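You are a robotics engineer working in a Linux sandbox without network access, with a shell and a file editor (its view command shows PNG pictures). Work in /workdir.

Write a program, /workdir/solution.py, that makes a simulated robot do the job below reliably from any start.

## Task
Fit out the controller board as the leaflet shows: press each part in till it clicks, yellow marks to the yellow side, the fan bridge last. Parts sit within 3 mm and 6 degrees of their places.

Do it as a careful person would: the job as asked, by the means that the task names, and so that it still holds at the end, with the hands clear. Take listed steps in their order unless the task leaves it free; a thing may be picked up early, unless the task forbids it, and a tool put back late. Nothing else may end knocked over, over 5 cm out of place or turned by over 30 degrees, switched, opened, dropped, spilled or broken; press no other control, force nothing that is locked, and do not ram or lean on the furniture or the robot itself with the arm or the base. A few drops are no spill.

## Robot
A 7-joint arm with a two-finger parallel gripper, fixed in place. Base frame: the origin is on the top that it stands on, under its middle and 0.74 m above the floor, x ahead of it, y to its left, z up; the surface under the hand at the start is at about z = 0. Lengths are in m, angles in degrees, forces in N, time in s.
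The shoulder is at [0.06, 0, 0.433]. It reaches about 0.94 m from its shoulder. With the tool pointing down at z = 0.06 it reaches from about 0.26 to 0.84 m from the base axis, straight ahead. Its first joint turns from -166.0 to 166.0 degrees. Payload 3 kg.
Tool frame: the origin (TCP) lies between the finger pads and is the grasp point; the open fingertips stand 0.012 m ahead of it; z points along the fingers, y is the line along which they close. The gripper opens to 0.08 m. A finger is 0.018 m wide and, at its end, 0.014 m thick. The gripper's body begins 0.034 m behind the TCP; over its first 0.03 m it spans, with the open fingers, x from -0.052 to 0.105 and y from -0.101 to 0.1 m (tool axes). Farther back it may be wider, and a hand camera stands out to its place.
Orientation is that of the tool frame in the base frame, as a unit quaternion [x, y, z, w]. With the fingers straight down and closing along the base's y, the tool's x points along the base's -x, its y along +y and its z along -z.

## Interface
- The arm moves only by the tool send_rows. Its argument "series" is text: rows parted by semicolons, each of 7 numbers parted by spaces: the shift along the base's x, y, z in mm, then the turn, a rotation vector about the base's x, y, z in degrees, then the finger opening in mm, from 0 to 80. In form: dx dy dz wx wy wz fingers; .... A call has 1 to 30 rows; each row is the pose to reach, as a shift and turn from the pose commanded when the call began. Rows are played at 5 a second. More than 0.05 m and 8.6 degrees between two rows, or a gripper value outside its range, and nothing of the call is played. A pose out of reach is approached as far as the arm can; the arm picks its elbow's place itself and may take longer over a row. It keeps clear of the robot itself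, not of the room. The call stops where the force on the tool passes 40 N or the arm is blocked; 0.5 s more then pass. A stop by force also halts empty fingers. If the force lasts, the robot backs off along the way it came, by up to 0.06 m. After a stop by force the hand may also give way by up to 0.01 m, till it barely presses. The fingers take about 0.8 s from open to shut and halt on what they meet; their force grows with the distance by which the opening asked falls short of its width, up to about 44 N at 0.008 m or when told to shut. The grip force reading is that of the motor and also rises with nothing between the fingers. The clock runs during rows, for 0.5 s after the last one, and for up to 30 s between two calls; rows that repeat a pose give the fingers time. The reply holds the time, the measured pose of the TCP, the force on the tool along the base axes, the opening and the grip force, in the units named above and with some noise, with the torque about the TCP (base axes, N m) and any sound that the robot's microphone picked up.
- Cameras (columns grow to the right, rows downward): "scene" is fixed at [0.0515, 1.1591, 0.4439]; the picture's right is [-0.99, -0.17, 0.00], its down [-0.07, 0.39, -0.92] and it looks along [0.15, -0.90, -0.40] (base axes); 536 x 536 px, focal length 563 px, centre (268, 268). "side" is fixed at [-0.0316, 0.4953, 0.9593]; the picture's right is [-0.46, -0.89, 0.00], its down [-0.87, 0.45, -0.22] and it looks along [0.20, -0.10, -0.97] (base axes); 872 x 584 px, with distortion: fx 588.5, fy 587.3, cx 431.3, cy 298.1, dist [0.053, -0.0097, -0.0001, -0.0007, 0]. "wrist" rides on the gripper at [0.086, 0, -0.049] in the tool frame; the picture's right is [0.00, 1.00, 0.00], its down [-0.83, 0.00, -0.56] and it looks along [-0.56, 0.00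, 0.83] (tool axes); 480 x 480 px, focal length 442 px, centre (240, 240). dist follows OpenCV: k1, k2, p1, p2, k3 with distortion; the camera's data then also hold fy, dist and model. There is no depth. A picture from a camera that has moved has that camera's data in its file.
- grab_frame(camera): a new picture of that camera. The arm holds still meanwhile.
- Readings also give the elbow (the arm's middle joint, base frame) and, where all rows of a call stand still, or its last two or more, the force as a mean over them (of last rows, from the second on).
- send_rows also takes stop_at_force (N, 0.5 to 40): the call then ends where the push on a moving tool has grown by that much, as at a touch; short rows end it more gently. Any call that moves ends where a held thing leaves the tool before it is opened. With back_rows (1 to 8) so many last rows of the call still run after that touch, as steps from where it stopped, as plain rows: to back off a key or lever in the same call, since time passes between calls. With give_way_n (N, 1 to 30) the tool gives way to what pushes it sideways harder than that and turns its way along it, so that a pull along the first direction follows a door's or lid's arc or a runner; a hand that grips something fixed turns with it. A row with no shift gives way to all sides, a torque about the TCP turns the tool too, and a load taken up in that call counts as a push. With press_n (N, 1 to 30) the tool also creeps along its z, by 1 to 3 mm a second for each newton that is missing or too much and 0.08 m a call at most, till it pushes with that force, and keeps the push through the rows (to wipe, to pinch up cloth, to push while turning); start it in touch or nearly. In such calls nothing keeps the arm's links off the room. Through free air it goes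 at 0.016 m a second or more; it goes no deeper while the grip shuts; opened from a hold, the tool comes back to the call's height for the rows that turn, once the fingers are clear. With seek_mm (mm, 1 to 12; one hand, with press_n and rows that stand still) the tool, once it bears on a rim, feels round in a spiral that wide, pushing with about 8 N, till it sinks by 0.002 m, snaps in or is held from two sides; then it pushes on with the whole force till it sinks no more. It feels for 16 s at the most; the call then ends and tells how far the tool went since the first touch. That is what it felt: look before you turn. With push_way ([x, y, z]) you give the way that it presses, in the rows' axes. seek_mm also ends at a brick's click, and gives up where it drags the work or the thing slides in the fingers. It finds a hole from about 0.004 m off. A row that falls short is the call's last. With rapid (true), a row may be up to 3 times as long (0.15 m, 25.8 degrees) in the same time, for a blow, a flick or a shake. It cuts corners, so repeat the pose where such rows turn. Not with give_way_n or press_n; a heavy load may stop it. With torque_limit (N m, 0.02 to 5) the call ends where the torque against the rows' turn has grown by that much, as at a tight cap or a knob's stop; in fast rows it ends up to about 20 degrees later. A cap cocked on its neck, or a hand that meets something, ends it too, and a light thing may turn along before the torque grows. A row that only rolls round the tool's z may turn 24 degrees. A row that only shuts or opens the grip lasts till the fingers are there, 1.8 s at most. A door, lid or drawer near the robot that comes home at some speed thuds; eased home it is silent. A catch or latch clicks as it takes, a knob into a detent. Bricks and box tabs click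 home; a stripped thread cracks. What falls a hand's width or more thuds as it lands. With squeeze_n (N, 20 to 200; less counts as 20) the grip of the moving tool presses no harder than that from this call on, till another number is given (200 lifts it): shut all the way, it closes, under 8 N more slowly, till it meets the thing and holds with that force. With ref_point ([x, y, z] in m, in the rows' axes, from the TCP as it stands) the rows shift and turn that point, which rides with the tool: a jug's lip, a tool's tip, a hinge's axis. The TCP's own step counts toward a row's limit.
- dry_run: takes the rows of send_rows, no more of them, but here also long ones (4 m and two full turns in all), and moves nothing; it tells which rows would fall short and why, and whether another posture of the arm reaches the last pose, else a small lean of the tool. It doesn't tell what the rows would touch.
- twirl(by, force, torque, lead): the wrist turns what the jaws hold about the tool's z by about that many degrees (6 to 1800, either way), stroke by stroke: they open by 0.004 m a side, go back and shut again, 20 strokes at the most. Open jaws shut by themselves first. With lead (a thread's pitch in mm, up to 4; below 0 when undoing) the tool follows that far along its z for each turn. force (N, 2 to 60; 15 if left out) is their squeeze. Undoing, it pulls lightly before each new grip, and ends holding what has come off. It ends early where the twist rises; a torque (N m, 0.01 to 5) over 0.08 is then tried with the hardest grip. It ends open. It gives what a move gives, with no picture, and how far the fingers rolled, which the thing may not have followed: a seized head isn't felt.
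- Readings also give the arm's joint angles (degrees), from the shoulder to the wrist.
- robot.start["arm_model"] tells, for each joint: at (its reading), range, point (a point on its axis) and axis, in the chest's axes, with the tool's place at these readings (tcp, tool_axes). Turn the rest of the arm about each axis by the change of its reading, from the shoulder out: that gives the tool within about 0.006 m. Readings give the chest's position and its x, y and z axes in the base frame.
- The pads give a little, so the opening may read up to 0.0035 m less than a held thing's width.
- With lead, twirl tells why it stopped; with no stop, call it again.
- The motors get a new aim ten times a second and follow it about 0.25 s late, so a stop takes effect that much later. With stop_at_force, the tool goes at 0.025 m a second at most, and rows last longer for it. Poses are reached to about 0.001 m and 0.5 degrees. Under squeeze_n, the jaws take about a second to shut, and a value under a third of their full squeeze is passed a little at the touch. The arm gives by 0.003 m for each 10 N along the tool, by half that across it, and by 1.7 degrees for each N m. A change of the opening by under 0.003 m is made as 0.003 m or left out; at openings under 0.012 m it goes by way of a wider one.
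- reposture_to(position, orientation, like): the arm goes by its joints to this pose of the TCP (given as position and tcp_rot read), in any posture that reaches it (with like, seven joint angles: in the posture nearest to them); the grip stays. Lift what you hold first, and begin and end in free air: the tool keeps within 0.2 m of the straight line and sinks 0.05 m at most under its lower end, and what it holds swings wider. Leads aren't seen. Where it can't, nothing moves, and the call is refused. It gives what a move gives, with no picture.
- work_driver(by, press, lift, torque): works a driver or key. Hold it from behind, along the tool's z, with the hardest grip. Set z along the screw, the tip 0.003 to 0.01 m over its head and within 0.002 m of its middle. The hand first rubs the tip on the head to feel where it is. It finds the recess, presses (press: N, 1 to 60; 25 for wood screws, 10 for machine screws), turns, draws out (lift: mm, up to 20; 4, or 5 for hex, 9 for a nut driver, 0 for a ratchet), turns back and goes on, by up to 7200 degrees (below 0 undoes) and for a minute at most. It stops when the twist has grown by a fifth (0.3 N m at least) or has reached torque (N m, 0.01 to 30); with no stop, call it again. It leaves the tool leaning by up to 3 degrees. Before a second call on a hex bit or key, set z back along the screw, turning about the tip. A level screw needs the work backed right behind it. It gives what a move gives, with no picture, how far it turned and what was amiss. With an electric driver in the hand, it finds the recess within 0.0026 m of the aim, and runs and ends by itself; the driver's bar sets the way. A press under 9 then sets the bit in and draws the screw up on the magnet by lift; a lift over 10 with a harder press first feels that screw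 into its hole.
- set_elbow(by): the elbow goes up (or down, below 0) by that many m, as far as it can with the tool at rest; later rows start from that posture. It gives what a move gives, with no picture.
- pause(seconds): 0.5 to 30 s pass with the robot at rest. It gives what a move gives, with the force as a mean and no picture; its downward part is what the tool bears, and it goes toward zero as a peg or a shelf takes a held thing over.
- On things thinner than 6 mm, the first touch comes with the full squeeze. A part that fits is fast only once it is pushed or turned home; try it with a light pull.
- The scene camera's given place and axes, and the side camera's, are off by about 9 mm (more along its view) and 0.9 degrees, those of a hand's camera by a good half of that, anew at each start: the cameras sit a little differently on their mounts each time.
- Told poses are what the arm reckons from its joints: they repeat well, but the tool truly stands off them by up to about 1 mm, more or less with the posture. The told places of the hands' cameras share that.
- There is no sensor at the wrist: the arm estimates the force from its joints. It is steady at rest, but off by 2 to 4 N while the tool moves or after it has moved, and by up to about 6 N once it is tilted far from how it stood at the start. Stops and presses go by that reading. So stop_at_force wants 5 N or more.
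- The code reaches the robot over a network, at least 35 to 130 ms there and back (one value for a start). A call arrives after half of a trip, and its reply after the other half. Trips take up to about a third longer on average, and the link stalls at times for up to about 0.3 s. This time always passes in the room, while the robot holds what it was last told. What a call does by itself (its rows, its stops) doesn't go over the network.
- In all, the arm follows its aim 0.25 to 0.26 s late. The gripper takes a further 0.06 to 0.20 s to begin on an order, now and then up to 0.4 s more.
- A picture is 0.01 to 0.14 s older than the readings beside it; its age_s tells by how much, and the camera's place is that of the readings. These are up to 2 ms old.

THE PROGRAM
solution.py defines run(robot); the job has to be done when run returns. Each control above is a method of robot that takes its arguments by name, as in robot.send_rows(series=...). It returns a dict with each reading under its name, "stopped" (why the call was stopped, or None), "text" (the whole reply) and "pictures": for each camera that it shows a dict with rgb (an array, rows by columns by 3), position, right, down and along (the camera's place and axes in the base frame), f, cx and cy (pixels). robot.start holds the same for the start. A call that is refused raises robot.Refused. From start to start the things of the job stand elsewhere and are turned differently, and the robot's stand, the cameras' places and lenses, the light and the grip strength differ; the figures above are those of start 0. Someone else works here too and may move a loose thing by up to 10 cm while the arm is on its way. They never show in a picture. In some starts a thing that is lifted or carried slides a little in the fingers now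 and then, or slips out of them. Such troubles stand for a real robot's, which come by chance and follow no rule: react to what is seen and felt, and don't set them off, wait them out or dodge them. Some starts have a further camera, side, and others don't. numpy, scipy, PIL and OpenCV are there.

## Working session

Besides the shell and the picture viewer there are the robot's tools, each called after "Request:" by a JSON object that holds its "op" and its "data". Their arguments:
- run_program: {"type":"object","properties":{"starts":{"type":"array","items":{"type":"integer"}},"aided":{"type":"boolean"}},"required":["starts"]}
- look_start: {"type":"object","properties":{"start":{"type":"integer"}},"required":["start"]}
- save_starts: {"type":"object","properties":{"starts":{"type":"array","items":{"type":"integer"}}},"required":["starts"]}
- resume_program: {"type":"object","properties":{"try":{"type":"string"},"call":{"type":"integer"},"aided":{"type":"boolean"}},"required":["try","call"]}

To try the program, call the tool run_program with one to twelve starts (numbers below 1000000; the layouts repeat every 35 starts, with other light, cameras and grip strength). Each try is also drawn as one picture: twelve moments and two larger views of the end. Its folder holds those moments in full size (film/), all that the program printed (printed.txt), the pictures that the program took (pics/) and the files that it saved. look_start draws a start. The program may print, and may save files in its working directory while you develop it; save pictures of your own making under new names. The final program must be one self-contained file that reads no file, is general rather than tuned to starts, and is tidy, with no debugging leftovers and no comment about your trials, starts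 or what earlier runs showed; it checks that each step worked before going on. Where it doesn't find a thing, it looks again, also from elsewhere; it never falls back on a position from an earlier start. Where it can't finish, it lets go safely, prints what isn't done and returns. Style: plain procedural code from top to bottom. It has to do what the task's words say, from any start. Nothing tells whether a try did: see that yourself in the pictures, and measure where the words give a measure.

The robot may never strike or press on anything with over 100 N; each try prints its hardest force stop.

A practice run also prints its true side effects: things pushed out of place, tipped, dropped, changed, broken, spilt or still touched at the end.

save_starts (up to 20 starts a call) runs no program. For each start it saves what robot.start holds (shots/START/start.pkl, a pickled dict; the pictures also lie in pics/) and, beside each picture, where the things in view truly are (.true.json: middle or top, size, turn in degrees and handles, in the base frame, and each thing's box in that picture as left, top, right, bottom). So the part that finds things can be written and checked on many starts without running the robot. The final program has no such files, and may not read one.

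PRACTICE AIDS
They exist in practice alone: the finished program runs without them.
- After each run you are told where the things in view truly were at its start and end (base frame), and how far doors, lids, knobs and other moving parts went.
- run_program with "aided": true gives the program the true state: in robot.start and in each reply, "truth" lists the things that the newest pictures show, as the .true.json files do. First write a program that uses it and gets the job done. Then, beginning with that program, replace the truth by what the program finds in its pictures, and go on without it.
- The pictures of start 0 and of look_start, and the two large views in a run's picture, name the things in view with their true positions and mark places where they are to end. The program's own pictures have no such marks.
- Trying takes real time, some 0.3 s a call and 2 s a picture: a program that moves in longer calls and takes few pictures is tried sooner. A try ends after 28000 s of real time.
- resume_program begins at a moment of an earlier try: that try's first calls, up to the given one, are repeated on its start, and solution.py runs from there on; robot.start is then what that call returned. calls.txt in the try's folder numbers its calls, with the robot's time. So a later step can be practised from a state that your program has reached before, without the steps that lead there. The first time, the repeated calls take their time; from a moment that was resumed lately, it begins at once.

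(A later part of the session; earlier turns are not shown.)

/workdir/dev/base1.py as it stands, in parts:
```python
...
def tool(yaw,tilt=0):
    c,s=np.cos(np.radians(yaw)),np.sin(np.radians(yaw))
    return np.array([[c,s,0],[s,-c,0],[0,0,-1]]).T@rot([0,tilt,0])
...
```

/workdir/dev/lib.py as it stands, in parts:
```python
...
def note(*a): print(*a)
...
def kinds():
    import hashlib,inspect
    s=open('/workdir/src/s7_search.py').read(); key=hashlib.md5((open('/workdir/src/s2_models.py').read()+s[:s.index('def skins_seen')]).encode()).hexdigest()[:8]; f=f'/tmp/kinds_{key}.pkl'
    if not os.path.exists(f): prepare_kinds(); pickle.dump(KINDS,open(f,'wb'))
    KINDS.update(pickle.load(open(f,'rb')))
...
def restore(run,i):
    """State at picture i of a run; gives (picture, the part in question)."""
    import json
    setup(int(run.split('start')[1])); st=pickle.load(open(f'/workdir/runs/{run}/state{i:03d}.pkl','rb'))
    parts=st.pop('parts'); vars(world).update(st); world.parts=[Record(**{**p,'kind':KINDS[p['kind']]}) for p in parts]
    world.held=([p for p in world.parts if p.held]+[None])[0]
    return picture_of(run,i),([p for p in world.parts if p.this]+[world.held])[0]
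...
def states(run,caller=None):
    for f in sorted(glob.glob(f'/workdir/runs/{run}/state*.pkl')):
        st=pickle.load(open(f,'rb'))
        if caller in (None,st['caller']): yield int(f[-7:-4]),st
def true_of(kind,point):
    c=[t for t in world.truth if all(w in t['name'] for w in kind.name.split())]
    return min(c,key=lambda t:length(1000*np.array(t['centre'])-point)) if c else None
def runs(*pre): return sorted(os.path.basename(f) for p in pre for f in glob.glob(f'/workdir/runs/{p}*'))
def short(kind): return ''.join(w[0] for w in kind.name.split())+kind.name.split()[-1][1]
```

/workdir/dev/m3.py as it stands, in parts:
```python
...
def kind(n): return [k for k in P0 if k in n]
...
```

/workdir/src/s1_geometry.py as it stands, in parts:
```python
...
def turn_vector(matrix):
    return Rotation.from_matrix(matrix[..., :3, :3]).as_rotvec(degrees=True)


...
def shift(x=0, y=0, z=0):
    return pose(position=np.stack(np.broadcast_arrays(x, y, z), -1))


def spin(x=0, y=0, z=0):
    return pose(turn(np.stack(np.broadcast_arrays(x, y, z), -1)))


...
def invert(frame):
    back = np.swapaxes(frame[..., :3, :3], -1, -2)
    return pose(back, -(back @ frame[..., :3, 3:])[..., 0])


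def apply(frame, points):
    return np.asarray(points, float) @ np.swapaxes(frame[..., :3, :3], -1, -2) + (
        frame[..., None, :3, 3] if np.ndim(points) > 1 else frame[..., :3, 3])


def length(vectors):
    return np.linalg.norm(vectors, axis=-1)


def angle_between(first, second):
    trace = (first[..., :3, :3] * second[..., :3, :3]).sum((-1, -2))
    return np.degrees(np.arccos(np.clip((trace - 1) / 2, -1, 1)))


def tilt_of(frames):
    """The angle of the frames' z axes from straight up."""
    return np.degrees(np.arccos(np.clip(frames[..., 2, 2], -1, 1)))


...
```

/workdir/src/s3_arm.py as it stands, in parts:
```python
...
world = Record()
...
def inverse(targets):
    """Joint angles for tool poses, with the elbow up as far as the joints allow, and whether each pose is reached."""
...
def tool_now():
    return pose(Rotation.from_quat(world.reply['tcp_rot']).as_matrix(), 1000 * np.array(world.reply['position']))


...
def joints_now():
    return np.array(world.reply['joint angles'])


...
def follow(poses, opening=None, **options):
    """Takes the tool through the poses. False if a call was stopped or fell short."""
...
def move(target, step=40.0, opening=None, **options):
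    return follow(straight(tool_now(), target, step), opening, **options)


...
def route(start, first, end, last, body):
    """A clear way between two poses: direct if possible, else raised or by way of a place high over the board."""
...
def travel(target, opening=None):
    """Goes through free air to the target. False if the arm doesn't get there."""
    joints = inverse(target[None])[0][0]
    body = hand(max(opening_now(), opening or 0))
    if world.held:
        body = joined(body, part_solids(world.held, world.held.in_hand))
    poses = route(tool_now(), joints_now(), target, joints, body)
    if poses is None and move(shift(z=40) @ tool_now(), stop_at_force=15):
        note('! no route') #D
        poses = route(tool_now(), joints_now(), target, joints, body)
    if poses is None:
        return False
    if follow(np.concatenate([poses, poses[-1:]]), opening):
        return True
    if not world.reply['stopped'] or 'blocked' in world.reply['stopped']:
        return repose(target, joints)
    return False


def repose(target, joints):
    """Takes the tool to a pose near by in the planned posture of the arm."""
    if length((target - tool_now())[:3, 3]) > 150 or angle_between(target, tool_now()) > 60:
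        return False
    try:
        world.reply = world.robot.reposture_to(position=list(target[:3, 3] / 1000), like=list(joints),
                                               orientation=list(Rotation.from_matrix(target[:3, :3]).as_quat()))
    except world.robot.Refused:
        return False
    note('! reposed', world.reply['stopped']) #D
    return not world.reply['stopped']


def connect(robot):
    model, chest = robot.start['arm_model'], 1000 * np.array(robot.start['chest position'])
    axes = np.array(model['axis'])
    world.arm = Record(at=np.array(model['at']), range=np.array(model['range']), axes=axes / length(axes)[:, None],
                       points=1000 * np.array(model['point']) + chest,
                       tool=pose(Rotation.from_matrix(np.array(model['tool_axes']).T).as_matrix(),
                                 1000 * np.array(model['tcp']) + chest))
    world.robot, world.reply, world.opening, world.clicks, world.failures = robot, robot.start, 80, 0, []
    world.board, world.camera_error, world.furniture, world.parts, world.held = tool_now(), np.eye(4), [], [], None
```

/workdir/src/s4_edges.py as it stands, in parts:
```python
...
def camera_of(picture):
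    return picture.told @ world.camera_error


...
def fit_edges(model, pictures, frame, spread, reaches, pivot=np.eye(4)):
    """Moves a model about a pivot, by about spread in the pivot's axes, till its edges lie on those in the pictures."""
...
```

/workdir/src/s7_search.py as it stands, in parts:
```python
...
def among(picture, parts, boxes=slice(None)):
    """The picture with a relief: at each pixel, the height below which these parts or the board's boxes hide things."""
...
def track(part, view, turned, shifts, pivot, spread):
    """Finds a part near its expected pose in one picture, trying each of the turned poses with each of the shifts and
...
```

```bash
cd /workdir; python - <<'E'
p='src/s3_arm.py'; s=open(p).read()
s=s.replace("""    world.robot, world.reply, world.opening,""","""    world.arm.range[0] = np.clip(world.arm.range[0], -120, 120)  # farther round, the elbow meets the camera's pole
    world.robot, world.reply, world.opening,""")
a=s.index("    if follow(np.concatenate([poses, poses[-1:]]), opening):"); b=s.index("def repose")
s=s[:a]+'''    if follow(np.concatenate([poses, poses[-1:]]), opening):
        return True
    if world.reply['stopped'] and 'blocked' not in world.reply['stopped']:
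        return False
    if repose(target, joints):
        return True
    reached = (length((poses - tool_now())[:, :3, 3]) + 5 * angle_between(poses, tool_now())).argmin()
    follow(np.concatenate([start[None], poses[:reached]])[::-1][reached > 0:])
    return False


'''+s[b:]
s=s.replace("""    joints = inverse(target[None])[0][0]
    body""","""    start, joints = tool_now(), inverse(target[None])[0][0]
    body""")
s=s.replace("""    poses = route(tool_now(), joints_now(), target, joints, body)
    if poses is None and move(shift(z=40) @ tool_now(), stop_at_force=15):
        note('! no route') #D
        poses = route(tool_now(), joints_now(), target, joints, body)
""","""    poses = route(start, joints_now(), target, joints, body)
    if poses is None and move(shift(z=40) @ start, stop_at_force=15):
        note('! no route') #D
        start = tool_now()
        poses = route(start, joints_now(), target, joints, body)
""")
s=s.replace("follow(np.concatenate([start[None], poses[:reached]])[::-1][reached > 0:])","for back in np.concatenate([start[None], poses[:reached]])[::-1]:\n        move(back)")
s=s.replace("False if the arm doesn't get there.\"\"\"","If the arm can't get there, it goes back and False is given.\"\"\"")
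open(p,'w').write(s)
E
cd dev; cat > t18.py <<'E'
from lib import *
kinds()
def variant(part,view,pads,mode):
    sight=(invert(pads)@camera_of(view))[:3,3]; sight=sight/length(sight); across=np.cross(sight,[0,1,0])
    if mode==0: return fit_edges(part.kind.model,[view],part.pose,[0.5,0.4,0.5,0.5,2,0.5],[2,1.5,1],invert(part.pose)@pads)
    if mode==1: return fit_edges(part.kind.model,[view],part.pose,[0.3,0.4,0.3,0.5,1,0.5],[4,3,2,1.5,1],invert(part.pose)@pads)
    if mode==2:
        turned=pads@spin(y=np.arange(-9,10,3))@invert(pads)@part.pose
        return track(part,view,turned,np.arange(-3,3.1,0.25)[:,None]*across@pads[:3,:3].T,pads,[0.3,0.4,0.3,0.5,1.5,0.5])
E=[]
for run in runs(*sys.argv[1:]):
    for i,st in states(run,'look_in_hand'):
        p,part=restore(run,i); part=world.held; T=part.pose=p.tool@part.in_hand; m=apply(T,part.kind.middle); t=true_of(part.kind,m)
        if not t: continue
        view,pads=among(p,[]),p.tool@shift(z=8); row=[]; line=''
        for F,q in [(T,0)]+[variant(part,view,pads,k) for k in range(3)]:
            d=(1000*np.array(t['centre'])-apply(F,part.kind.middle))@p.tool[:3,:3]; sw=turn_vector(invert(pads)@F@invert(T)@pads)[1]
            row.append([d[0],d[2],t['tilt']-tilt_of(F)]); line+=' | %.1f %.1f e%.0f s%.0f q%.2f'%(*row[-1],sw,q)
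        E.append(row)
        if abs(np.array(row)[:,2]).max()>4: print(run[4:],i,short(part.kind),line)
E=np.array(E); print(np.sqrt((E**2).mean(0)),np.median(abs(E),0))
E
python t18.py 025
```

```text
start0 85 mst  | 0.1 -0.8 e1 s0 q0.00 | 0.3 -0.5 e2 s1 q0.22 | 0.1 -0.7 e1 s0 q0.19 | 1.0 -1.2 e-5 s-6 q0.24
start0 121 mst  | -0.8 -1.2 e-1 s0 q0.00 | -1.0 -1.4 e-1 s0 q0.21 | -0.8 -1.2 e-1 s-0 q0.22 | -0.8 -0.9 e-4 s-3 q0.24
start13 32 bdr  | 0.6 2.0 e7 s-0 q0.00 | 0.7 2.2 e7 s0 q0.09 | 0.7 2.1 e7 s0 q0.10 | -0.1 1.1 e7 s0 q0.13
start13 33 bdr  | -0.1 1.0 e13 s0 q0.00 | -0.1 1.1 e13 s0 q0.10 | -0.0 1.1 e13 s0 q0.10 | -0.1 1.1 e13 s0 q0.10
start13 34 bdr  | 0.4 -0.0 e13 s-0 q0.00 | 0.7 0.1 e13 s-1 q0.11 | 0.6 0.2 e13 s-0 q0.12 | 1.0 0.7 e13 s-0 q0.11
start13 35 bdr  | 1.3 1.5 e15 s0 q0.00 | 1.3 1.4 e15 s-0 q0.13 | 1.3 1.4 e15 s0 q0.14 | 1.3 1.4 e15 s0 q0.14
start13 36 bdr  | 2.2 1.0 e21 s0 q0.00 | 2.2 1.0 e21 s-0 q0.09 | 2.2 1.0 e21 s-0 q0.09 | 2.4 1.5 e21 s3 q0.10
start13 48 bdr  | 0.1 -0.0 e10 s0 q0.00 | -0.1 -0.1 e10 s1 q0.31 | -0.1 -0.1 e10 s0 q0.31 | -0.0 -0.1 e10 s0 q0.31
start13 74 bdr  | 0.4 -0.5 e5 s-0 q0.00 | 0.5 -0.7 e4 s-1 q0.22 | 0.4 -0.6 e5 s-1 q0.22 | 1.0 -1.1 e-0 s-5 q0.22
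start13 92 bfu  | -3.0 1.0 e-6 s0 q0.00 | -2.9 1.1 e-6 s0 q0.05 | -3.0 1.0 e-6 s0 q0.05 | -1.3 1.7 e-6 s-9 q0.08
start13 163 pl  | 0.9 0.6 e1 s-0 q0.00 | 0.5 0.2 e0 s1 q0.17 | 0.6 0.2 e1 s0 q0.13 | 0.4 -0.1 e5 s-3 q0.34
start13 177 pl  | -0.4 -0.7 e2 s-0 q0.00 | 0.0 -0.2 e2 s-0 q0.16 | -0.1 -0.3 e2 s0 q0.14 | -2.5 -2.9 e-5 s8 q0.16
start2 16 bdr  | 1.2 -0.0 e8 s0 q0.00 | 1.0 -0.3 e8 s-0 q0.17 | 1.0 -0.2 e8 s0 q0.17 | 0.3 -0.6 e5 s3 q0.18
start2 24 bdr  | 1.1 0.7 e2 s0 q0.00 | 1.1 0.5 e2 s-0 q0.12 | 1.0 0.6 e3 s0 q0.12 | 0.4 0.2 e5 s3 q0.14
start2 54 bdr  | 0.7 1.7 e0 s-0 q0.00 | 0.6 1.4 e1 s-1 q0.12 | 0.6 1.4 e0 s-0 q0.12 | 0.9 0.1 e6 s-6 q0.18
start2 63 rdr  | 1.1 -1.5 e3 s-0 q0.00 | 0.8 -1.7 e3 s0 q0.21 | 0.9 -1.7 e3 s0 q0.31 | 2.3 -1.6 e8 s-10 q0.27
start2 118 rfu  | 1.7 -1.3 e-16 s-0 q0.00 | 1.7 -1.5 e-16 s-0 q0.27 | 1.7 -1.4 e-16 s0 q0.27 | 1.7 -1.4 e-16 s0 q0.27
[[1.01 0.99 4.02]
 [0.99 0.94 4.02]
 [0.98 0.95 4.02]
 [1.02 0.84 4.33]] [[0.59 0.68 0.61]
 [0.59 0.53 0.74]
 [0.59 0.62 0.51]
 [0.5  0.49 1.  ]]
```

```bash
cd /workdir; ls; ls dev src; wc -l src/*.py; cat dev/build.sh
```

```text
__pycache__
all.txt
dev
lst.py
pics
runs
shots
solution.py
src
src_v1
start0
stats_.py
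dev:
ba.py
base0.py
base1.py
build.sh
c1.py
cal.pkl
col1.py
coldata.pkl
crop.py
e1.py
e2.py
e3.py
e4.py
e5.py
e6.py
e7.py
e8.py
he0.npy
io_.py
lib.py
log.pkl
log.py
m2.py
m3.py
m4.py
m5.py
m_board.py
mock.py
mock0.py
mont.py
odd.py
parts_m.py
pm2.py
pm3.py
poses.pkl
poses2.pkl
scene.pkl
t1.py
t10.py
t11.py
t12.py
t13.py
t14.py
t15.py
t16.py
t17.py
t18.py
t2.py
t3.py
t4.py
t5.py
t6.py
t7.py
t8.py
t9.py
tiles.py
trace.py
vis0.py

src:
s1_geometry.py
s2_models.py
s3_arm.py
s4_edges.py
s5_pictures.py
s6_colours.py
s7_search.py
s8_plans.py
s9_actions.py
  147 src/s1_geometry.py
  162 src/s2_models.py
  223 src/s3_arm.py
  121 src/s4_edges.py
  142 src/s5_pictures.py
  101 src/s6_colours.py
  350 src/s7_search.py
  220 src/s8_plans.py
  240 src/s9_actions.py
 1706 total
#!/bin/bash
cd /workdir
if [ "$1" = final ]; then cat src/s*.py | grep -v '#D$' > solution.py; else cat src/s*.py dev/trace.py > solution.py; fi
python -m py_compile solution.py && wc -l solution.py
```

```bash
cd /workdir; cat src/s1*.py src/s2*.py src/s3*.py
```

```text
"""Fit out the controller board: find the loose parts, stand them up, press them in, fan bridge last.

Lengths are in mm and angles in degrees. Poses are 4 x 4 matrices, often in stacks. The board frame has its origin on
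the table under the middle of the controller, x along its lettering and z up. A part's frame has its origin in the
middle of the face that meets the socket, with the pins along -z and the yellow mark towards -y.
"""
import cv2
import numpy as np
from scipy.spatial.transform import Rotation

cv2.setNumThreads(1)


class Record:
    """A set of named values."""

    def __init__(self, **values):
        vars(self).update(values)


# ---------------------------------------------------------------------------------------------------------- geometry

def turn(vector):
    """Rotation matrices of rotation vectors."""
    flat = np.radians(np.reshape(vector, (-1, 3)))
    return Rotation.from_rotvec(flat).as_matrix().reshape(np.shape(vector) + (3,))


def turn_vector(matrix):
    return Rotation.from_matrix(matrix[..., :3, :3]).as_rotvec(degrees=True)


def pose(rotation=np.eye(3), position=(0, 0, 0)):
    position = np.asarray(position, float)
    out = np.zeros(np.broadcast_shapes(rotation.shape[:-2], position.shape[:-1]) + (4, 4))
    out[..., :3, :3], out[..., :3, 3], out[..., 3, 3] = rotation, position, 1
    return out


def shift(x=0, y=0, z=0):
    return pose(position=np.stack(np.broadcast_arrays(x, y, z), -1))


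def spin(x=0, y=0, z=0):
    return pose(turn(np.stack(np.broadcast_arrays(x, y, z), -1)))


def nudge(step):
    """The pose of a shift followed by a rotation vector."""
    return pose(turn(step[..., 3:6]), step[..., :3])


def invert(frame):
    back = np.swapaxes(frame[..., :3, :3], -1, -2)
    return pose(back, -(back @ frame[..., :3, 3:])[..., 0])


def apply(frame, points):
    return np.asarray(points, float) @ np.swapaxes(frame[..., :3, :3], -1, -2) + (
        frame[..., None, :3, 3] if np.ndim(points) > 1 else frame[..., :3, 3])


def length(vectors):
    return np.linalg.norm(vectors, axis=-1)


def angle_between(first, second):
    trace = (first[..., :3, :3] * second[..., :3, :3]).sum((-1, -2))
    return np.degrees(np.arccos(np.clip((trace - 1) / 2, -1, 1)))


def tilt_of(frames):
    """The angle of the frames' z axes from straight up."""
    return np.degrees(np.arccos(np.clip(frames[..., 2, 2], -1, 1)))


def grid(*axes):
    """All combinations of the given values, one flat array for each argument."""
    return [values.ravel() for values in np.meshgrid(*axes, indexing='ij')]


def sphere_points(count):
    height = 1 - (2 * np.arange(count) + 1) / count
    around = np.arange(count) * np.pi * (3 - 5 ** 0.5)
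    return np.c_[np.sqrt(1 - height ** 2) * np.cos(around), np.sqrt(1 - height ** 2) * np.sin(around), height]


def frame_along(direction):
    """Rotations whose z axes are the given unit vectors."""
    across = np.cross(direction, [0.36, 0.48, 0.8])
    across /= length(across)[..., None]
    return np.stack([across, np.cross(direction, across), direction], -1)


CORNERS = np.stack(grid((-1, 1), (-1, 1), (-1, 1)), 1)


def solids(limits, frame=np.eye(4)):
    """Boxes given as (x from, x to, y from, y to, z from, z to) in a frame, as their poses and half sizes."""
    limits = np.reshape(limits, (-1, 3, 2)).astype(float)
    return frame @ pose(position=limits.mean(2)), (limits[..., 1] - limits[..., 0]) / 2


def joined(*groups):
    return tuple(np.concatenate(items) for items in zip(*groups))


def box_corners(group):
    return apply(group[0], CORNERS * group[1][:, None])


def separation(first, first_half, second, second_half):
    """The widest gap between pairs of boxes along their separating axes; below zero where they overlap."""
    axes = np.swapaxes(first[:, :3, :3], 1, 2)
    cosine, offset = axes @ second[:, :3, :3], (axes @ (second - first)[:, :3, 3:])[..., 0]
    size, a, b = abs(cosine), [1, 2, 0], [2, 0, 1]
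    own = abs(offset) - first_half - (size * second_half[:, None]).sum(2)
    other = abs((offset[..., None] * cosine).sum(1)) - (first_half[..., None] * size).sum(1) - second_half
    crossed = (abs(offset[:, b, None] * cosine[:, a] - offset[:, a, None] * cosine[:, b])
               - first_half[:, a, None] * size[:, b] - first_half[:, b, None] * size[:, a]
               - second_half[:, None, a] * size[:, :, b] - second_half[:, None, b] * size[:, :, a])
    sine = np.sqrt(np.maximum(1 - cosine ** 2, 1e-9))
    crossed = np.where(sine > 0.03, crossed / sine, -1e9).max((1, 2))
    return np.maximum(np.maximum(own.max(1), other.max(1)), crossed)


def clearance(frames, body, obstacles, enough=10.0):
    """For each frame, the least gap between the body's boxes in that frame and the obstacles, up to enough."""
    gaps, back = np.full(len(frames), float(enough)), invert(obstacles[0])

    def distances(points, which):
        return length(np.maximum(abs(apply(back[which], points)) - obstacles[1][which, None], 0))

    for box, half in zip(*body):
        live, reach = np.nonzero(gaps > -1)[0], length(half) + enough
        for chunk in np.array_split(live, len(live) // 1000 + 1) if len(live) else []:
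            placed = frames[chunk] @ box
            middle = placed[:, :3, 3].mean(0, keepdims=True)
            around = np.nonzero(distances(middle, slice(None))[:, 0] < reach + length(placed[:, :3, 3] - middle).max())[0]
            near, index = np.nonzero(distances(placed[:, :3, 3], around) < reach)
            near = around[near]
            height = (abs(placed[index, 2, :3]) * half).sum(1) + (abs(back[near, :3, 2]) * obstacles[1][near]).sum(1)
            level = abs(placed[index, 2, 3] - obstacles[0][near, 2, 3]) < height + enough
            near, index = near[level], index[level]
            halves = np.broadcast_to(half, (len(index), 3))
            np.minimum.at(gaps, chunk[index], separation(placed[index], halves, obstacles[0][near], obstacles[1][near]))
    return gaps


# -------------------------------------------------------------------------------------- the board and parts as boxes

# Colours relative to the kit's beige: the pale and the full end of each in (log red/green, log blue/green), the
# scatter about that line, and the mean and scatter of log brightness.
COLOURS = {'blue': (-0.17, 0.38, -0.78, 0.72, 0.10, -0.5, 0.6), 'red': (0.25, 0.08, 1.2, 0, 0.06, -0.5, 0.6),
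           'green': (-0.3, -0.12, -0.75, -0.38, 0.05, -0.5, 0.5), 'purple': (0.08, 0.3, 0.33, 0.8, 0.05, -0.5, 0.6),
           'orange': (0.3, -0.2, 0.6, -0.58, 0.06, -0.3, 0.5), 'yellow': (0.05, -0.3, 0.13, -1.1, 0.06, -0.4, 0.55),
           'gold': (0.03, -0.15, 0.17, -0.7, 0.07, -0.5, 0.7), 'navy': (-0.1, 0.27, -0.28, 0.58, 0.06, -0.9, 0.4),
           'white': (-0.05, 0.1, 0, 0, 0.05, 0, 0.45), 'black': (-0.05, 0.1, 0, -0.02, 0.05, -1.1, 0.35),
           'slate': (-0.07, 0.13, -0.09, 0.16, 0.025, -0.65, 0.33), 'metal': (-0.06, 0.12, -0.03, 0.08, 0.04, -0.1, 0.7),
           'paper': (-0.04, 0.08, -0.03, 0.06, 0.025, 0.15, 0.25), 'kit': (-0.01, 0.01, 0, -0.01, 0.025, -0.1, 0.33),
           'table': (-0.08, 0.12, -0.09, 0.15, 0.025, -0.1, 0.22), 'dark': (-0.06, 0.13, -0.03, 0.08, 0.035, -0.75, 0.45),
           'pcb': (-0.2, -0.02, -0.65, -0.24, 0.05, -0.5, 0.4), 'label': (-0.05, 0.1, -0.03, 0.06, 0.04, 0, 0.7)}
COLOUR_NAMES = list(COLOURS)


def box(colour, size_x, size_y, bottom, top, x=0.0, y=0.0, sharp=True):
    """A coloured box; one that isn't sharp stands in for a round shape, whose edges are not looked for."""
    limits = (x - size_x / 2, x + size_x / 2, y - size_y / 2, y + size_y / 2, bottom, top)
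    return Record(colour=colour, limits=limits, sharp=sharp)


def module(board, top, size_x, size_y, row, pins, pitch):
    """A small circuit board with a yellow edge and two rows of pins."""
    return ([box(board, size_x, size_y, 2.5, 4.1), box('yellow', size_x + 0.2, 2.6, 2.5, 4.3, y=1.2 - size_y / 2),
             box('yellow', pins * pitch + 0.5 * (pins > 8), 2.5, 0, 2.5, y=-row),
             box('black', pins * pitch + 0.5 * (pins > 8), 2.5, 0, 2.5, y=row)] + top
            + [box('gold', 0.6, 0.6, -6, 0, (i - (pins - 1) / 2) * pitch, y) for i in range(pins) for y in (-row, row)])


def driver(colour):
    sink = [box(colour, 14, 11.2, 4.1, 6.8, y=0.3)]
    sink += [box(colour, 1.25, 11.2, 6.8, 16, (i - 2.5) * 2.55, 0.3) for i in range(6)]
    return Record(boxes=module('white', sink, 20.2, 15.3, 6.35, 8, 2.54), sign=colour, keyed=True, tipping=14,
                  body=[(-7, 7, -5.2, 5.4, 4.1, 16), (-10.1, 10.1, -7.6, 7.6, 0, 4.1)],
                  pins=[(-9.2, 9.2, -6.7, 6.7, -6, 0)], sides=(103,), ends=(105,))


def fuse(colour):
    boxes = [box(colour, 18.8, 4.7, 0, 10.8), box(colour, 19, 5.4, 10.8, 12.7)]
    return Record(boxes=boxes + [box('metal', 5.2, 0.6, -6.6, 0, x) for x in (-4.65, 4.65)], sign=colour, keyed=False,
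                  tipping=None, body=[(-9.5, 9.5, -2.5, 2.5, 0, 12.7)], pins=[(-7.3, 7.3, -0.3, 0.3, -6.6, 0)],
                  sides=(90,), ends=(90,))


def relay():
    blades = [box('gold', 4.9, 0.6, -7.2, 0, x, y) for x in (-4.8, 4.8) for y in (-4.5, 4.5)]
    return Record(boxes=[box('slate', 22.8, 15.5, 0, 21.9)] + blades, sign='slate', keyed=False, tipping=4,
                  body=[(-11.5, 11.5, -7.8, 7.8, 0, 22)], pins=[(-7.3, 7.3, -4.8, 4.8, -7.2, 0)], sides=(90,), ends=(90,))


def radio():
    return Record(boxes=module('navy', [box('metal', 19.6, 15.5, 4.1, 9.8, y=1)], 24.8, 21.8, 9.5, 10, 2.2),
                  sign='yellow', keyed=True, tipping=20, pins=[(-10.2, 10.2, -9.8, 9.8, -6, 0)], sides=(90,), ends=(90,),
                  body=[(-9.8, 9.8, -6.8, 8.8, 4.1, 9.8), (-12.4, 12.4, -10.9, 10.9, 0, 4.1)])


def plug():
    boxes = [box('green', 20.6, 13.1, 0, 13.9), box('green', 17.7, 5.7, -6.8, 0),
             box('yellow', 20, 2.7, 13.5, 14.2, y=-5.25)]
    return Record(boxes=boxes, sign='green', keyed=True, tipping=4, body=[(-10.3, 10.3, -6.5, 6.5, 0, 14)],
                  pins=[(-8.9, 8.9, -2.9, 2.9, -6.8, 0)], sides=(90,), ends=(90,))


def memory_stick():
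    boxes = [box('purple', 16.3, 7.6, 0, 26.7), box('metal', 12, 4.5, -8, 0),
             box('yellow', 12, 2.7, 17.1, 27.1, y=-2.75)]
    return Record(boxes=boxes, sign='purple', keyed=True, tipping=None, body=[(-8.4, 8.4, -4, 4, 0, 27)],
                  pins=[(-6, 6, -2.3, 2.3, -8, 0)], sides=(90,), ends=(90,))


def bridge():
    boxes = [box('black', 39.8, 39.8, 13, 23.5), box('orange', 41, 41, 9.2, 12.9, sharp=False)]
    for side in (-1, 1):
        boxes += [box('orange', 79, 17.9, 9.2, 13, side * 59.5), box('orange', 12, 12, 0, 9.2, side * 92, sharp=False),
                  box('orange', 5, 5, -8, 0, side * 92, sharp=False)]
    return Record(boxes=boxes, sign='orange', keyed=False, tipping=None, sides=(50, 106), ends=(),
                  body=[(-20, 20, -20, 20, 13, 23.5), (-99, 99, -9, 9, 9, 13), (-13, 13, -23, 23, 9, 13),
                        (-19, 19, -19, 19, 9, 13), (-99, -85, -7, 7, 0, 9), (85, 99, -7, 7, 0, 9)],
                  pins=[(-95, -89, -3, 3, -8, 0), (89, 95, -3, 3, -8, 0)])


# A kind's sign is the colour that it is found by, and tipping the lean from which it still settles on its pins. Sides
# and ends are the tilts at which it lies on a long side or on an end.
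KINDS = {'blue driver': driver('blue'), 'red driver': driver('red'), 'red fuse': fuse('red'), 'blue fuse': fuse('blue'),
         'radio': radio(), 'relay': relay(), 'memory stick': memory_stick(), 'plug': plug(), 'fan bridge': bridge()}

# The leaflet's steps in their order: the part and the middle of its seat.
STEPS = [('blue driver', -60, 32, 34.6), ('blue driver', -20, 32, 34.6), ('blue driver', 20, 32, 34.6),
         ('red driver', 60, 32, 34.6), ('red fuse', -70, -8, 34.6), ('blue fuse', -28, -8, 34.6),
         ('radio', 68, -10, 34.6), ('relay', 18, -10, 34.6), ('memory stick', 52, -48, 34.6),
         ('plug', -68, -46, 34.6), ('plug', -24, -46, 34.6), ('fan bridge', 0, 32, 46)]

# Sockets: colour, size, size of a slot, the slots' offsets. The kit's holders are 5 mm larger and have the same slots.
SOCKETS = {'blue driver': ('dark', 25, 19.2, 20.6, 2.8, (-6.35, 6.35)),
           'red driver': ('dark', 25, 19.2, 20.6, 2.8, (-6.35, 6.35)),
           'red fuse': ('red', 22, 9, 16.4, 2.8, (0,)), 'blue fuse': ('blue', 22, 9, 16.4, 2.8, (0,)),
           'radio': ('dark', 27, 25.6, 22.6, 2.8, (-9.5, 9.5)), 'relay': ('dark', 25, 18, 16.4, 2.8, (-4.5, 4.5)),
           'memory stick': ('white', 18.2, 10.4, 14, 6.2, (0,)), 'plug': ('green', 24, 13, 20, 7.6, (0,))}
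HOLDERS = [('blue driver', -255, -55), ('blue driver', -205, -55), ('blue driver', -155, -55), ('red driver', -255, 5),
           ('red fuse', -205, 5), ('blue fuse', -155, 5), ('relay', 155, 5), ('radio', 210, 5), ('plug', 155, -55),
           ('plug', 210, -55), ('memory stick', 262, -25)]
KIT_TOP, HOLDER_TOP, PCB_TOP = 12, 21.8, 25.6


def board_boxes():
    """The kit and the empty controller, from the bottom up."""
    boxes = [box('kit', 600, 220, 0, KIT_TOP, y=10), box('label', 122, 15, KIT_TOP, KIT_TOP + 0.1, y=-87, sharp=False)]
    for x, y in zip(*grid((-1, 1), (-1, 1))):
        boxes += [box('orange', 23, 5, KIT_TOP, 20, x * 101.5, y * 72.5, sharp=False),
                  box('orange', 5, 20, KIT_TOP, 20, x * 110.5, y * 65, sharp=False)]
    boxes += [box('dark', 14, 14, KIT_TOP, HOLDER_TOP, x, 94, sharp=False) for x in (-277, -93)]
    for name, x, y in HOLDERS:
        _, size_x, size_y, slot_x, slot_y, rows = SOCKETS[name]
        boxes.append(box('dark', size_x + 5, size_y + 5, KIT_TOP, HOLDER_TOP, x, y))
        boxes += [box('black', slot_x, slot_y - 0.2, HOLDER_TOP - 0.1, HOLDER_TOP + 0.02, x, y + row) for row in rows]
    boxes += [box('metal', 216, 140, KIT_TOP, PCB_TOP - 0.2, sharp=False), box('pcb', 204, 126, PCB_TOP - 0.2, PCB_TOP)]
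    for name, x, y, top in STEPS[:-1]:
        colour, size_x, size_y, slot_x, slot_y, rows = SOCKETS[name]
        keyed = KINDS[name].keyed
        if 'driver' in name:
            boxes.append(box(KINDS[name].sign, size_x + 6, size_y + 6, PCB_TOP, PCB_TOP + 0.1, x, y, sharp=False))
        boxes.append(box(colour, size_x, size_y, PCB_TOP, top, x, y))
        boxes += [box('black', slot_x, slot_y, top - 0.1, top + 0.02, x, y + row)
                  for row in rows if row >= 0 or not keyed]
        if keyed:
            boxes.append(box('yellow', slot_x + 0.2, 2.5, PCB_TOP + 1, top + 0.1, x, y - size_y / 2 + 1.15))
    return boxes + [box('dark', 14, 14, PCB_TOP, 46, x, 32, sharp=False) for x in (-92, 92)]


def make_model(boxes, spacing):
    """Boxes as arrays, with points along their edges."""
    limits = np.array([item.limits for item in boxes], float)
    low, high = limits[:, 0::2], limits[:, 1::2]
    owners, points, ways = [], [], []
    for index, axis, first, second in zip(*grid(np.arange(len(boxes)), (0, 1, 2), (0, 1), (0, 1))):
        size = np.roll(high[index] - low[index], -axis)
        if boxes[index].sharp and size[0] > 1.4 and (first or size[1] > 0.3) and (second or size[2] > 0.3):
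            count = max(1, round(size[0] / spacing / (1 + size[0] / 150)))
            share = np.c_[(np.arange(count) + 0.5) / count, np.full(count, first), np.full(count, second)]
            points.append(low[index] + np.roll(share * size, axis, 1))
            owners += [index] * count
            ways += [axis] * count
    return Record(low=low, high=high, colours=np.array([COLOUR_NAMES.index(item.colour) for item in boxes]),
                  edges=np.vstack(points), owners=np.array(owners), ways=np.eye(3)[ways],
                  corners=box_corners(solids(limits)))


def cast(model, origins, rays):
    """How far along each ray the model is met, which box (-1 for none), and the axis of the face."""
    steep = (1 / np.where(abs(rays) < 1e-9, 1e-9, rays)).astype(np.float32).T[..., None]
    origins = np.atleast_2d(origins).T[..., None]
    first = (model.low.T[:, None] - origins).astype(np.float32) * steep
    second = (model.high.T[:, None] - origins).astype(np.float32) * steep
    entries = np.minimum(first, second)
    entry = entries.max(0)
    entry[(entry > np.maximum(first, second).min(0)) | (entry <= 0)] = 1e9
    each, nearest = np.arange(len(entry)), entry.argmin(1)
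    distance = entry[each, nearest]
    return distance, np.where(distance < 1e9, nearest, -1), entries[:, each, nearest].argmax(0)


# --------------------------------------------------------------------------------------------------- arm and obstacles

world = Record()
CAMERA = pose(np.array([[0, 1, 0], [-0.8265, 0, -0.563], [-0.563, 0, 0.8265]]).T, (86, 0, -48.6))
HAND_BODY = solids([(-22, 22, -102, 102, -104, -34), (-32, 32, -102, 102, -104, -60), (-53, -20, -19, 19, -95, -46.3),
                    (70, 99.5, -18, 18, -70, -53), (20, 105, -18, 18, -110, -62), (-65, 65, -75, 75, -160, -104),
                    (-58, 58, -58, 58, -290, -160)])
STAND = solids([(-202, 145, -140, 220, 53, 102), (-100, 140, -65, 65, 100, 500), (-100, 115, -103, 103, 100, 500)])
TABLE = solids([(-2000, 2000, -2000, 2000, -100, 0)])


def fingers(opening):
    half = opening / 2
    return solids([(-9, 9, half, half + 15, -7, 12), (-9, 9, -half - 15, -half, -7, 12),
                   (-11, 11, half + 5, half + 26, -34, -7), (-11, 11, -half - 26, -half - 5, -34, -7)])


def hand(opening):
    return joined(fingers(opening), HAND_BODY)


def part_solids(part, frame=None):
    return solids(part.kind.body + part.kind.pins, part.pose if frame is None else frame)


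def obstacles(without=None):
    """Everything that the hand has to keep clear of, in the base frame."""
    parts = [part for part in world.parts if part is not without and (part.sure or part.merit > 20)]
    return joined(TABLE, STAND, *world.furniture, *map(part_solids, parts))


def tool_pose(heading, tilt):
    """The tool pointing down with its camera towards the heading, then tilted so that the camera rises."""
    return spin(z=heading) @ spin(180) @ spin(y=tilt)


def forward(joints):
    """Tool poses for rows of joint angles, with the joints' points and axes."""
    arm, frame, points, axes = world.arm, pose(position=np.zeros((len(joints), 3))), [], []
    for angles, point, axis in zip((joints - arm.at).T, arm.points, arm.axes):
        points.append(apply(frame, point))
        axes.append(frame[:, :3, :3] @ axis)
        rotation = turn(angles[:, None] * axis)
        frame = frame @ pose(rotation, point - rotation @ point)
    return frame @ arm.tool, np.stack(points, 1), np.stack(axes, 1)


def inverse(targets):
    """Joint angles for tool poses, with the elbow up as far as the joints allow, and whether each pose is reached."""
    bearing = np.degrees(np.arctan2(targets[:, 1, 3], targets[:, 0, 3] - world.arm.points[0, 0]))
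    heading = np.degrees(np.arctan2(targets[:, 1, 0] + targets[:, 0, 1], targets[:, 0, 0] - targets[:, 1, 1]))
    joints = np.tile([0, 25, 0, 120, 0, 55, 0.0], (len(targets), 1))
    joints[:, 0], joints[:, 6] = bearing, (405 - heading + bearing) % 360 - 225
    low, high = world.arm.range.T + [[3], [-3]]
    for step in range(36):
        frames, points, axes = forward(joints)
        error = np.c_[(targets - frames)[:, :3, 3] / 5, turn_vector(targets @ invert(frames))]
        error *= np.minimum(1, 25 / (length(error)[:, None] + 1e-9))
        slopes = np.concatenate([np.radians(np.cross(axes, frames[:, None, :3, 3] - points)) / 5, axes], 2)
        free = slopes * np.where((joints <= low) | (joints >= high), 0.02, 1)[..., None]
        relax = -0.3 * joints * (np.arange(7) == 2) * (step < 27)
        wanted = error - (relax[..., None] * slopes).sum(1)
        change = free @ np.linalg.solve(np.swapaxes(free, 1, 2) @ slopes + 0.002 * np.eye(6), wanted[..., None])
        joints = np.clip(joints + relax + change[..., 0], low, high)
    return joints, length(error) < 0.1


def forearm_clearance(joints):
    _, points, _ = forward(joints)
    elbow, wrist = points[:, 3], points[:, 5]
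    frames = pose(frame_along((elbow - wrist) / length(elbow - wrist)[:, None]), wrist)
    return clearance(frames, solids([(-65, 65, -65, 65, -65, 300)]), joined(TABLE, *world.furniture))


def reachable(targets):
    """Which tool poses the arm can take without its forearm meeting anything, and its joint angles there."""
    if not len(targets):
        return np.zeros(0, bool), np.zeros((0, 7))
    joints, reached = inverse(targets)
    return reached & (forearm_clearance(joints) > 5), joints


def tool_now():
    return pose(Rotation.from_quat(world.reply['tcp_rot']).as_matrix(), 1000 * np.array(world.reply['position']))


def opening_now():
    return 1000 * world.reply['gripper_width']


def joints_now():
    return np.array(world.reply['joint angles'])


def rows_text(start, poses, opening):
    rows = np.c_[(poses - start)[:, :3, 3], turn_vector(poses @ invert(start)), np.full(len(poses), opening)]
    return ';'.join(' '.join(f'{value:.3f}' for value in row) for row in rows)


def send(series, **options):
    """Plays rows and counts the clicks that are heard. False if the call was stopped or fell short."""
    world.reply = world.robot.send_rows(series=series, **options)
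    world.clicks += world.reply['text'].count('snap')
    trace_reply() #D
    return not world.reply['stopped'] and 'out of reach' not in world.reply['text']


def follow(poses, opening=None, **options):
    """Takes the tool through the poses. False if a call was stopped or fell short."""
    start, world.opening = tool_now(), world.opening if opening is None else opening
    while len(poses):
        count = min(30, np.argmax(np.r_[angle_between(poses, start) > 170, True]))
        if not send(rows_text(start, poses[:count], world.opening), **options):
            return False
        start, poses = poses[count - 1], poses[count:]
    return True


def straight(start, end, step=40.0):
    offset, rotation = (end - start)[:3, 3], turn_vector(end @ invert(start))
    count = max(1, int(np.ceil(max(length(offset) / step, length(rotation) / 7.5))))
    share = np.arange(1, count + 1)[:, None] / count
    return pose(turn(share * rotation) @ start[:3, :3], start[:3, 3] + share * offset)


def move(target, step=40.0, opening=None, **options):
    return follow(straight(tool_now(), target, step), opening, **options)


def set_fingers(opening, **options):
    """Moves the fingers with the tool at rest and returns the opening that they come to."""
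    follow(np.array([tool_now()] * 2), opening, **options)
    return opening_now()


def swing(start, end, first, last):
    """The tool's way from start to end as the joints turn from first to last, no lower than its ends."""
    share = np.linspace(0, 1, 240)[:, None]
    joints = first + share * (last - first)
    frames = forward(joints)[0]
    frames[:, :3, 3] += (1 - share) * (start - frames[0])[:3, 3]
    frames[:, 2, 3] = np.maximum(frames[:, 2, 3], min(start[2, 3], end[2, 3]))
    effort = np.maximum(length(np.diff(frames[:, :3, 3], axis=0)) / 40, angle_between(frames[1:], frames[:-1]) / 6.8)
    count = max(1, int(np.ceil(effort.sum())))
    index = 1 + np.searchsorted(np.cumsum(effort), effort.sum() * np.arange(1, count) / count)
    return np.concatenate([frames[index], end[None]]), np.concatenate([joints[index], last[None]])


def route(start, first, end, last, body):
    """A clear way between two poses: direct if possible, else raised or by way of a place high over the board."""
    blocks, best = obstacles(world.held), (-3, None)
    for rise, inward in ((0, 0), (50, 0), (80, 0.4), (130, 0.3), (150, 0.7), (220, 1)):
        stops = np.array([start, end])
        stops[:, :3, 3] += inward * (world.board - stops)[:, :3, 3] * [1, 1, 0] + [0, 0, rise]
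        stops[:, 2, 3] = np.minimum(stops[:, 2, 3], max(start[2, 3], end[2, 3], 300))
        if rise:
            joints, reached = inverse(stops)
            joints[:, 6] += 360 * np.round((np.array([first[6], last[6]]) - joints[:, 6]) / 360)
            if not reached.all():
                continue
            legs = [swing(start, stops[0], first, joints[0]), swing(*stops, *joints),
                    swing(stops[1], end, joints[1], last)]
        else:
            legs = [swing(start, end, first, last)]
        poses, joints = joined(*legs)
        gap = min(clearance(poses, body, blocks).min(), forearm_clearance(joints).min())
        if gap > best[0] + 1:
            best = gap, poses
        if gap > 8:
            break
    return best[1]


def travel(target, opening=None):
    """Goes through free air to the target. If the arm can't get there, it goes back and False is given."""
    start, joints = tool_now(), inverse(target[None])[0][0]
    body = hand(max(opening_now(), opening or 0))
    if world.held:
        body = joined(body, part_solids(world.held, world.held.in_hand))
    poses = route(start, joints_now(), target, joints, body)
    if poses is None and move(shift(z=40) @ start, stop_at_force=15):
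        note('! no route') #D
        start = tool_now()
        poses = route(start, joints_now(), target, joints, body)
    if poses is None:
        return False
    if follow(np.concatenate([poses, poses[-1:]]), opening):
        return True
    if world.reply['stopped'] and 'blocked' not in world.reply['stopped']:
        return False
    if repose(target, joints):
        return True
    reached = (length((poses - tool_now())[:, :3, 3]) + 5 * angle_between(poses, tool_now())).argmin()
    for back in np.concatenate([start[None], poses[:reached]])[::-1]:
        move(back)
    return False


def repose(target, joints):
    """Takes the tool to a pose near by in the planned posture of the arm."""
    if length((target - tool_now())[:3, 3]) > 150 or angle_between(target, tool_now()) > 60:
        return False
    try:
        world.reply = world.robot.reposture_to(position=list(target[:3, 3] / 1000), like=list(joints),
                                               orientation=list(Rotation.from_matrix(target[:3, :3]).as_quat()))
    except world.robot.Refused:
        return False
    note('! reposed', world.reply['stopped']) #D
    return not world.reply['stopped']


def connect(robot):
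    model, chest = robot.start['arm_model'], 1000 * np.array(robot.start['chest position'])
    axes = np.array(model['axis'])
    world.arm = Record(at=np.array(model['at']), range=np.array(model['range']), axes=axes / length(axes)[:, None],
                       points=1000 * np.array(model['point']) + chest,
                       tool=pose(Rotation.from_matrix(np.array(model['tool_axes']).T).as_matrix(),
                                 1000 * np.array(model['tcp']) + chest))
    world.arm.range[0] = np.clip(world.arm.range[0], -120, 120)  # farther round, the elbow meets the camera's pole
    world.robot, world.reply, world.opening, world.clicks, world.failures = robot, robot.start, 80, 0, []
    world.board, world.camera_error, world.furniture, world.parts, world.held = tool_now(), np.eye(4), [], [], None
```

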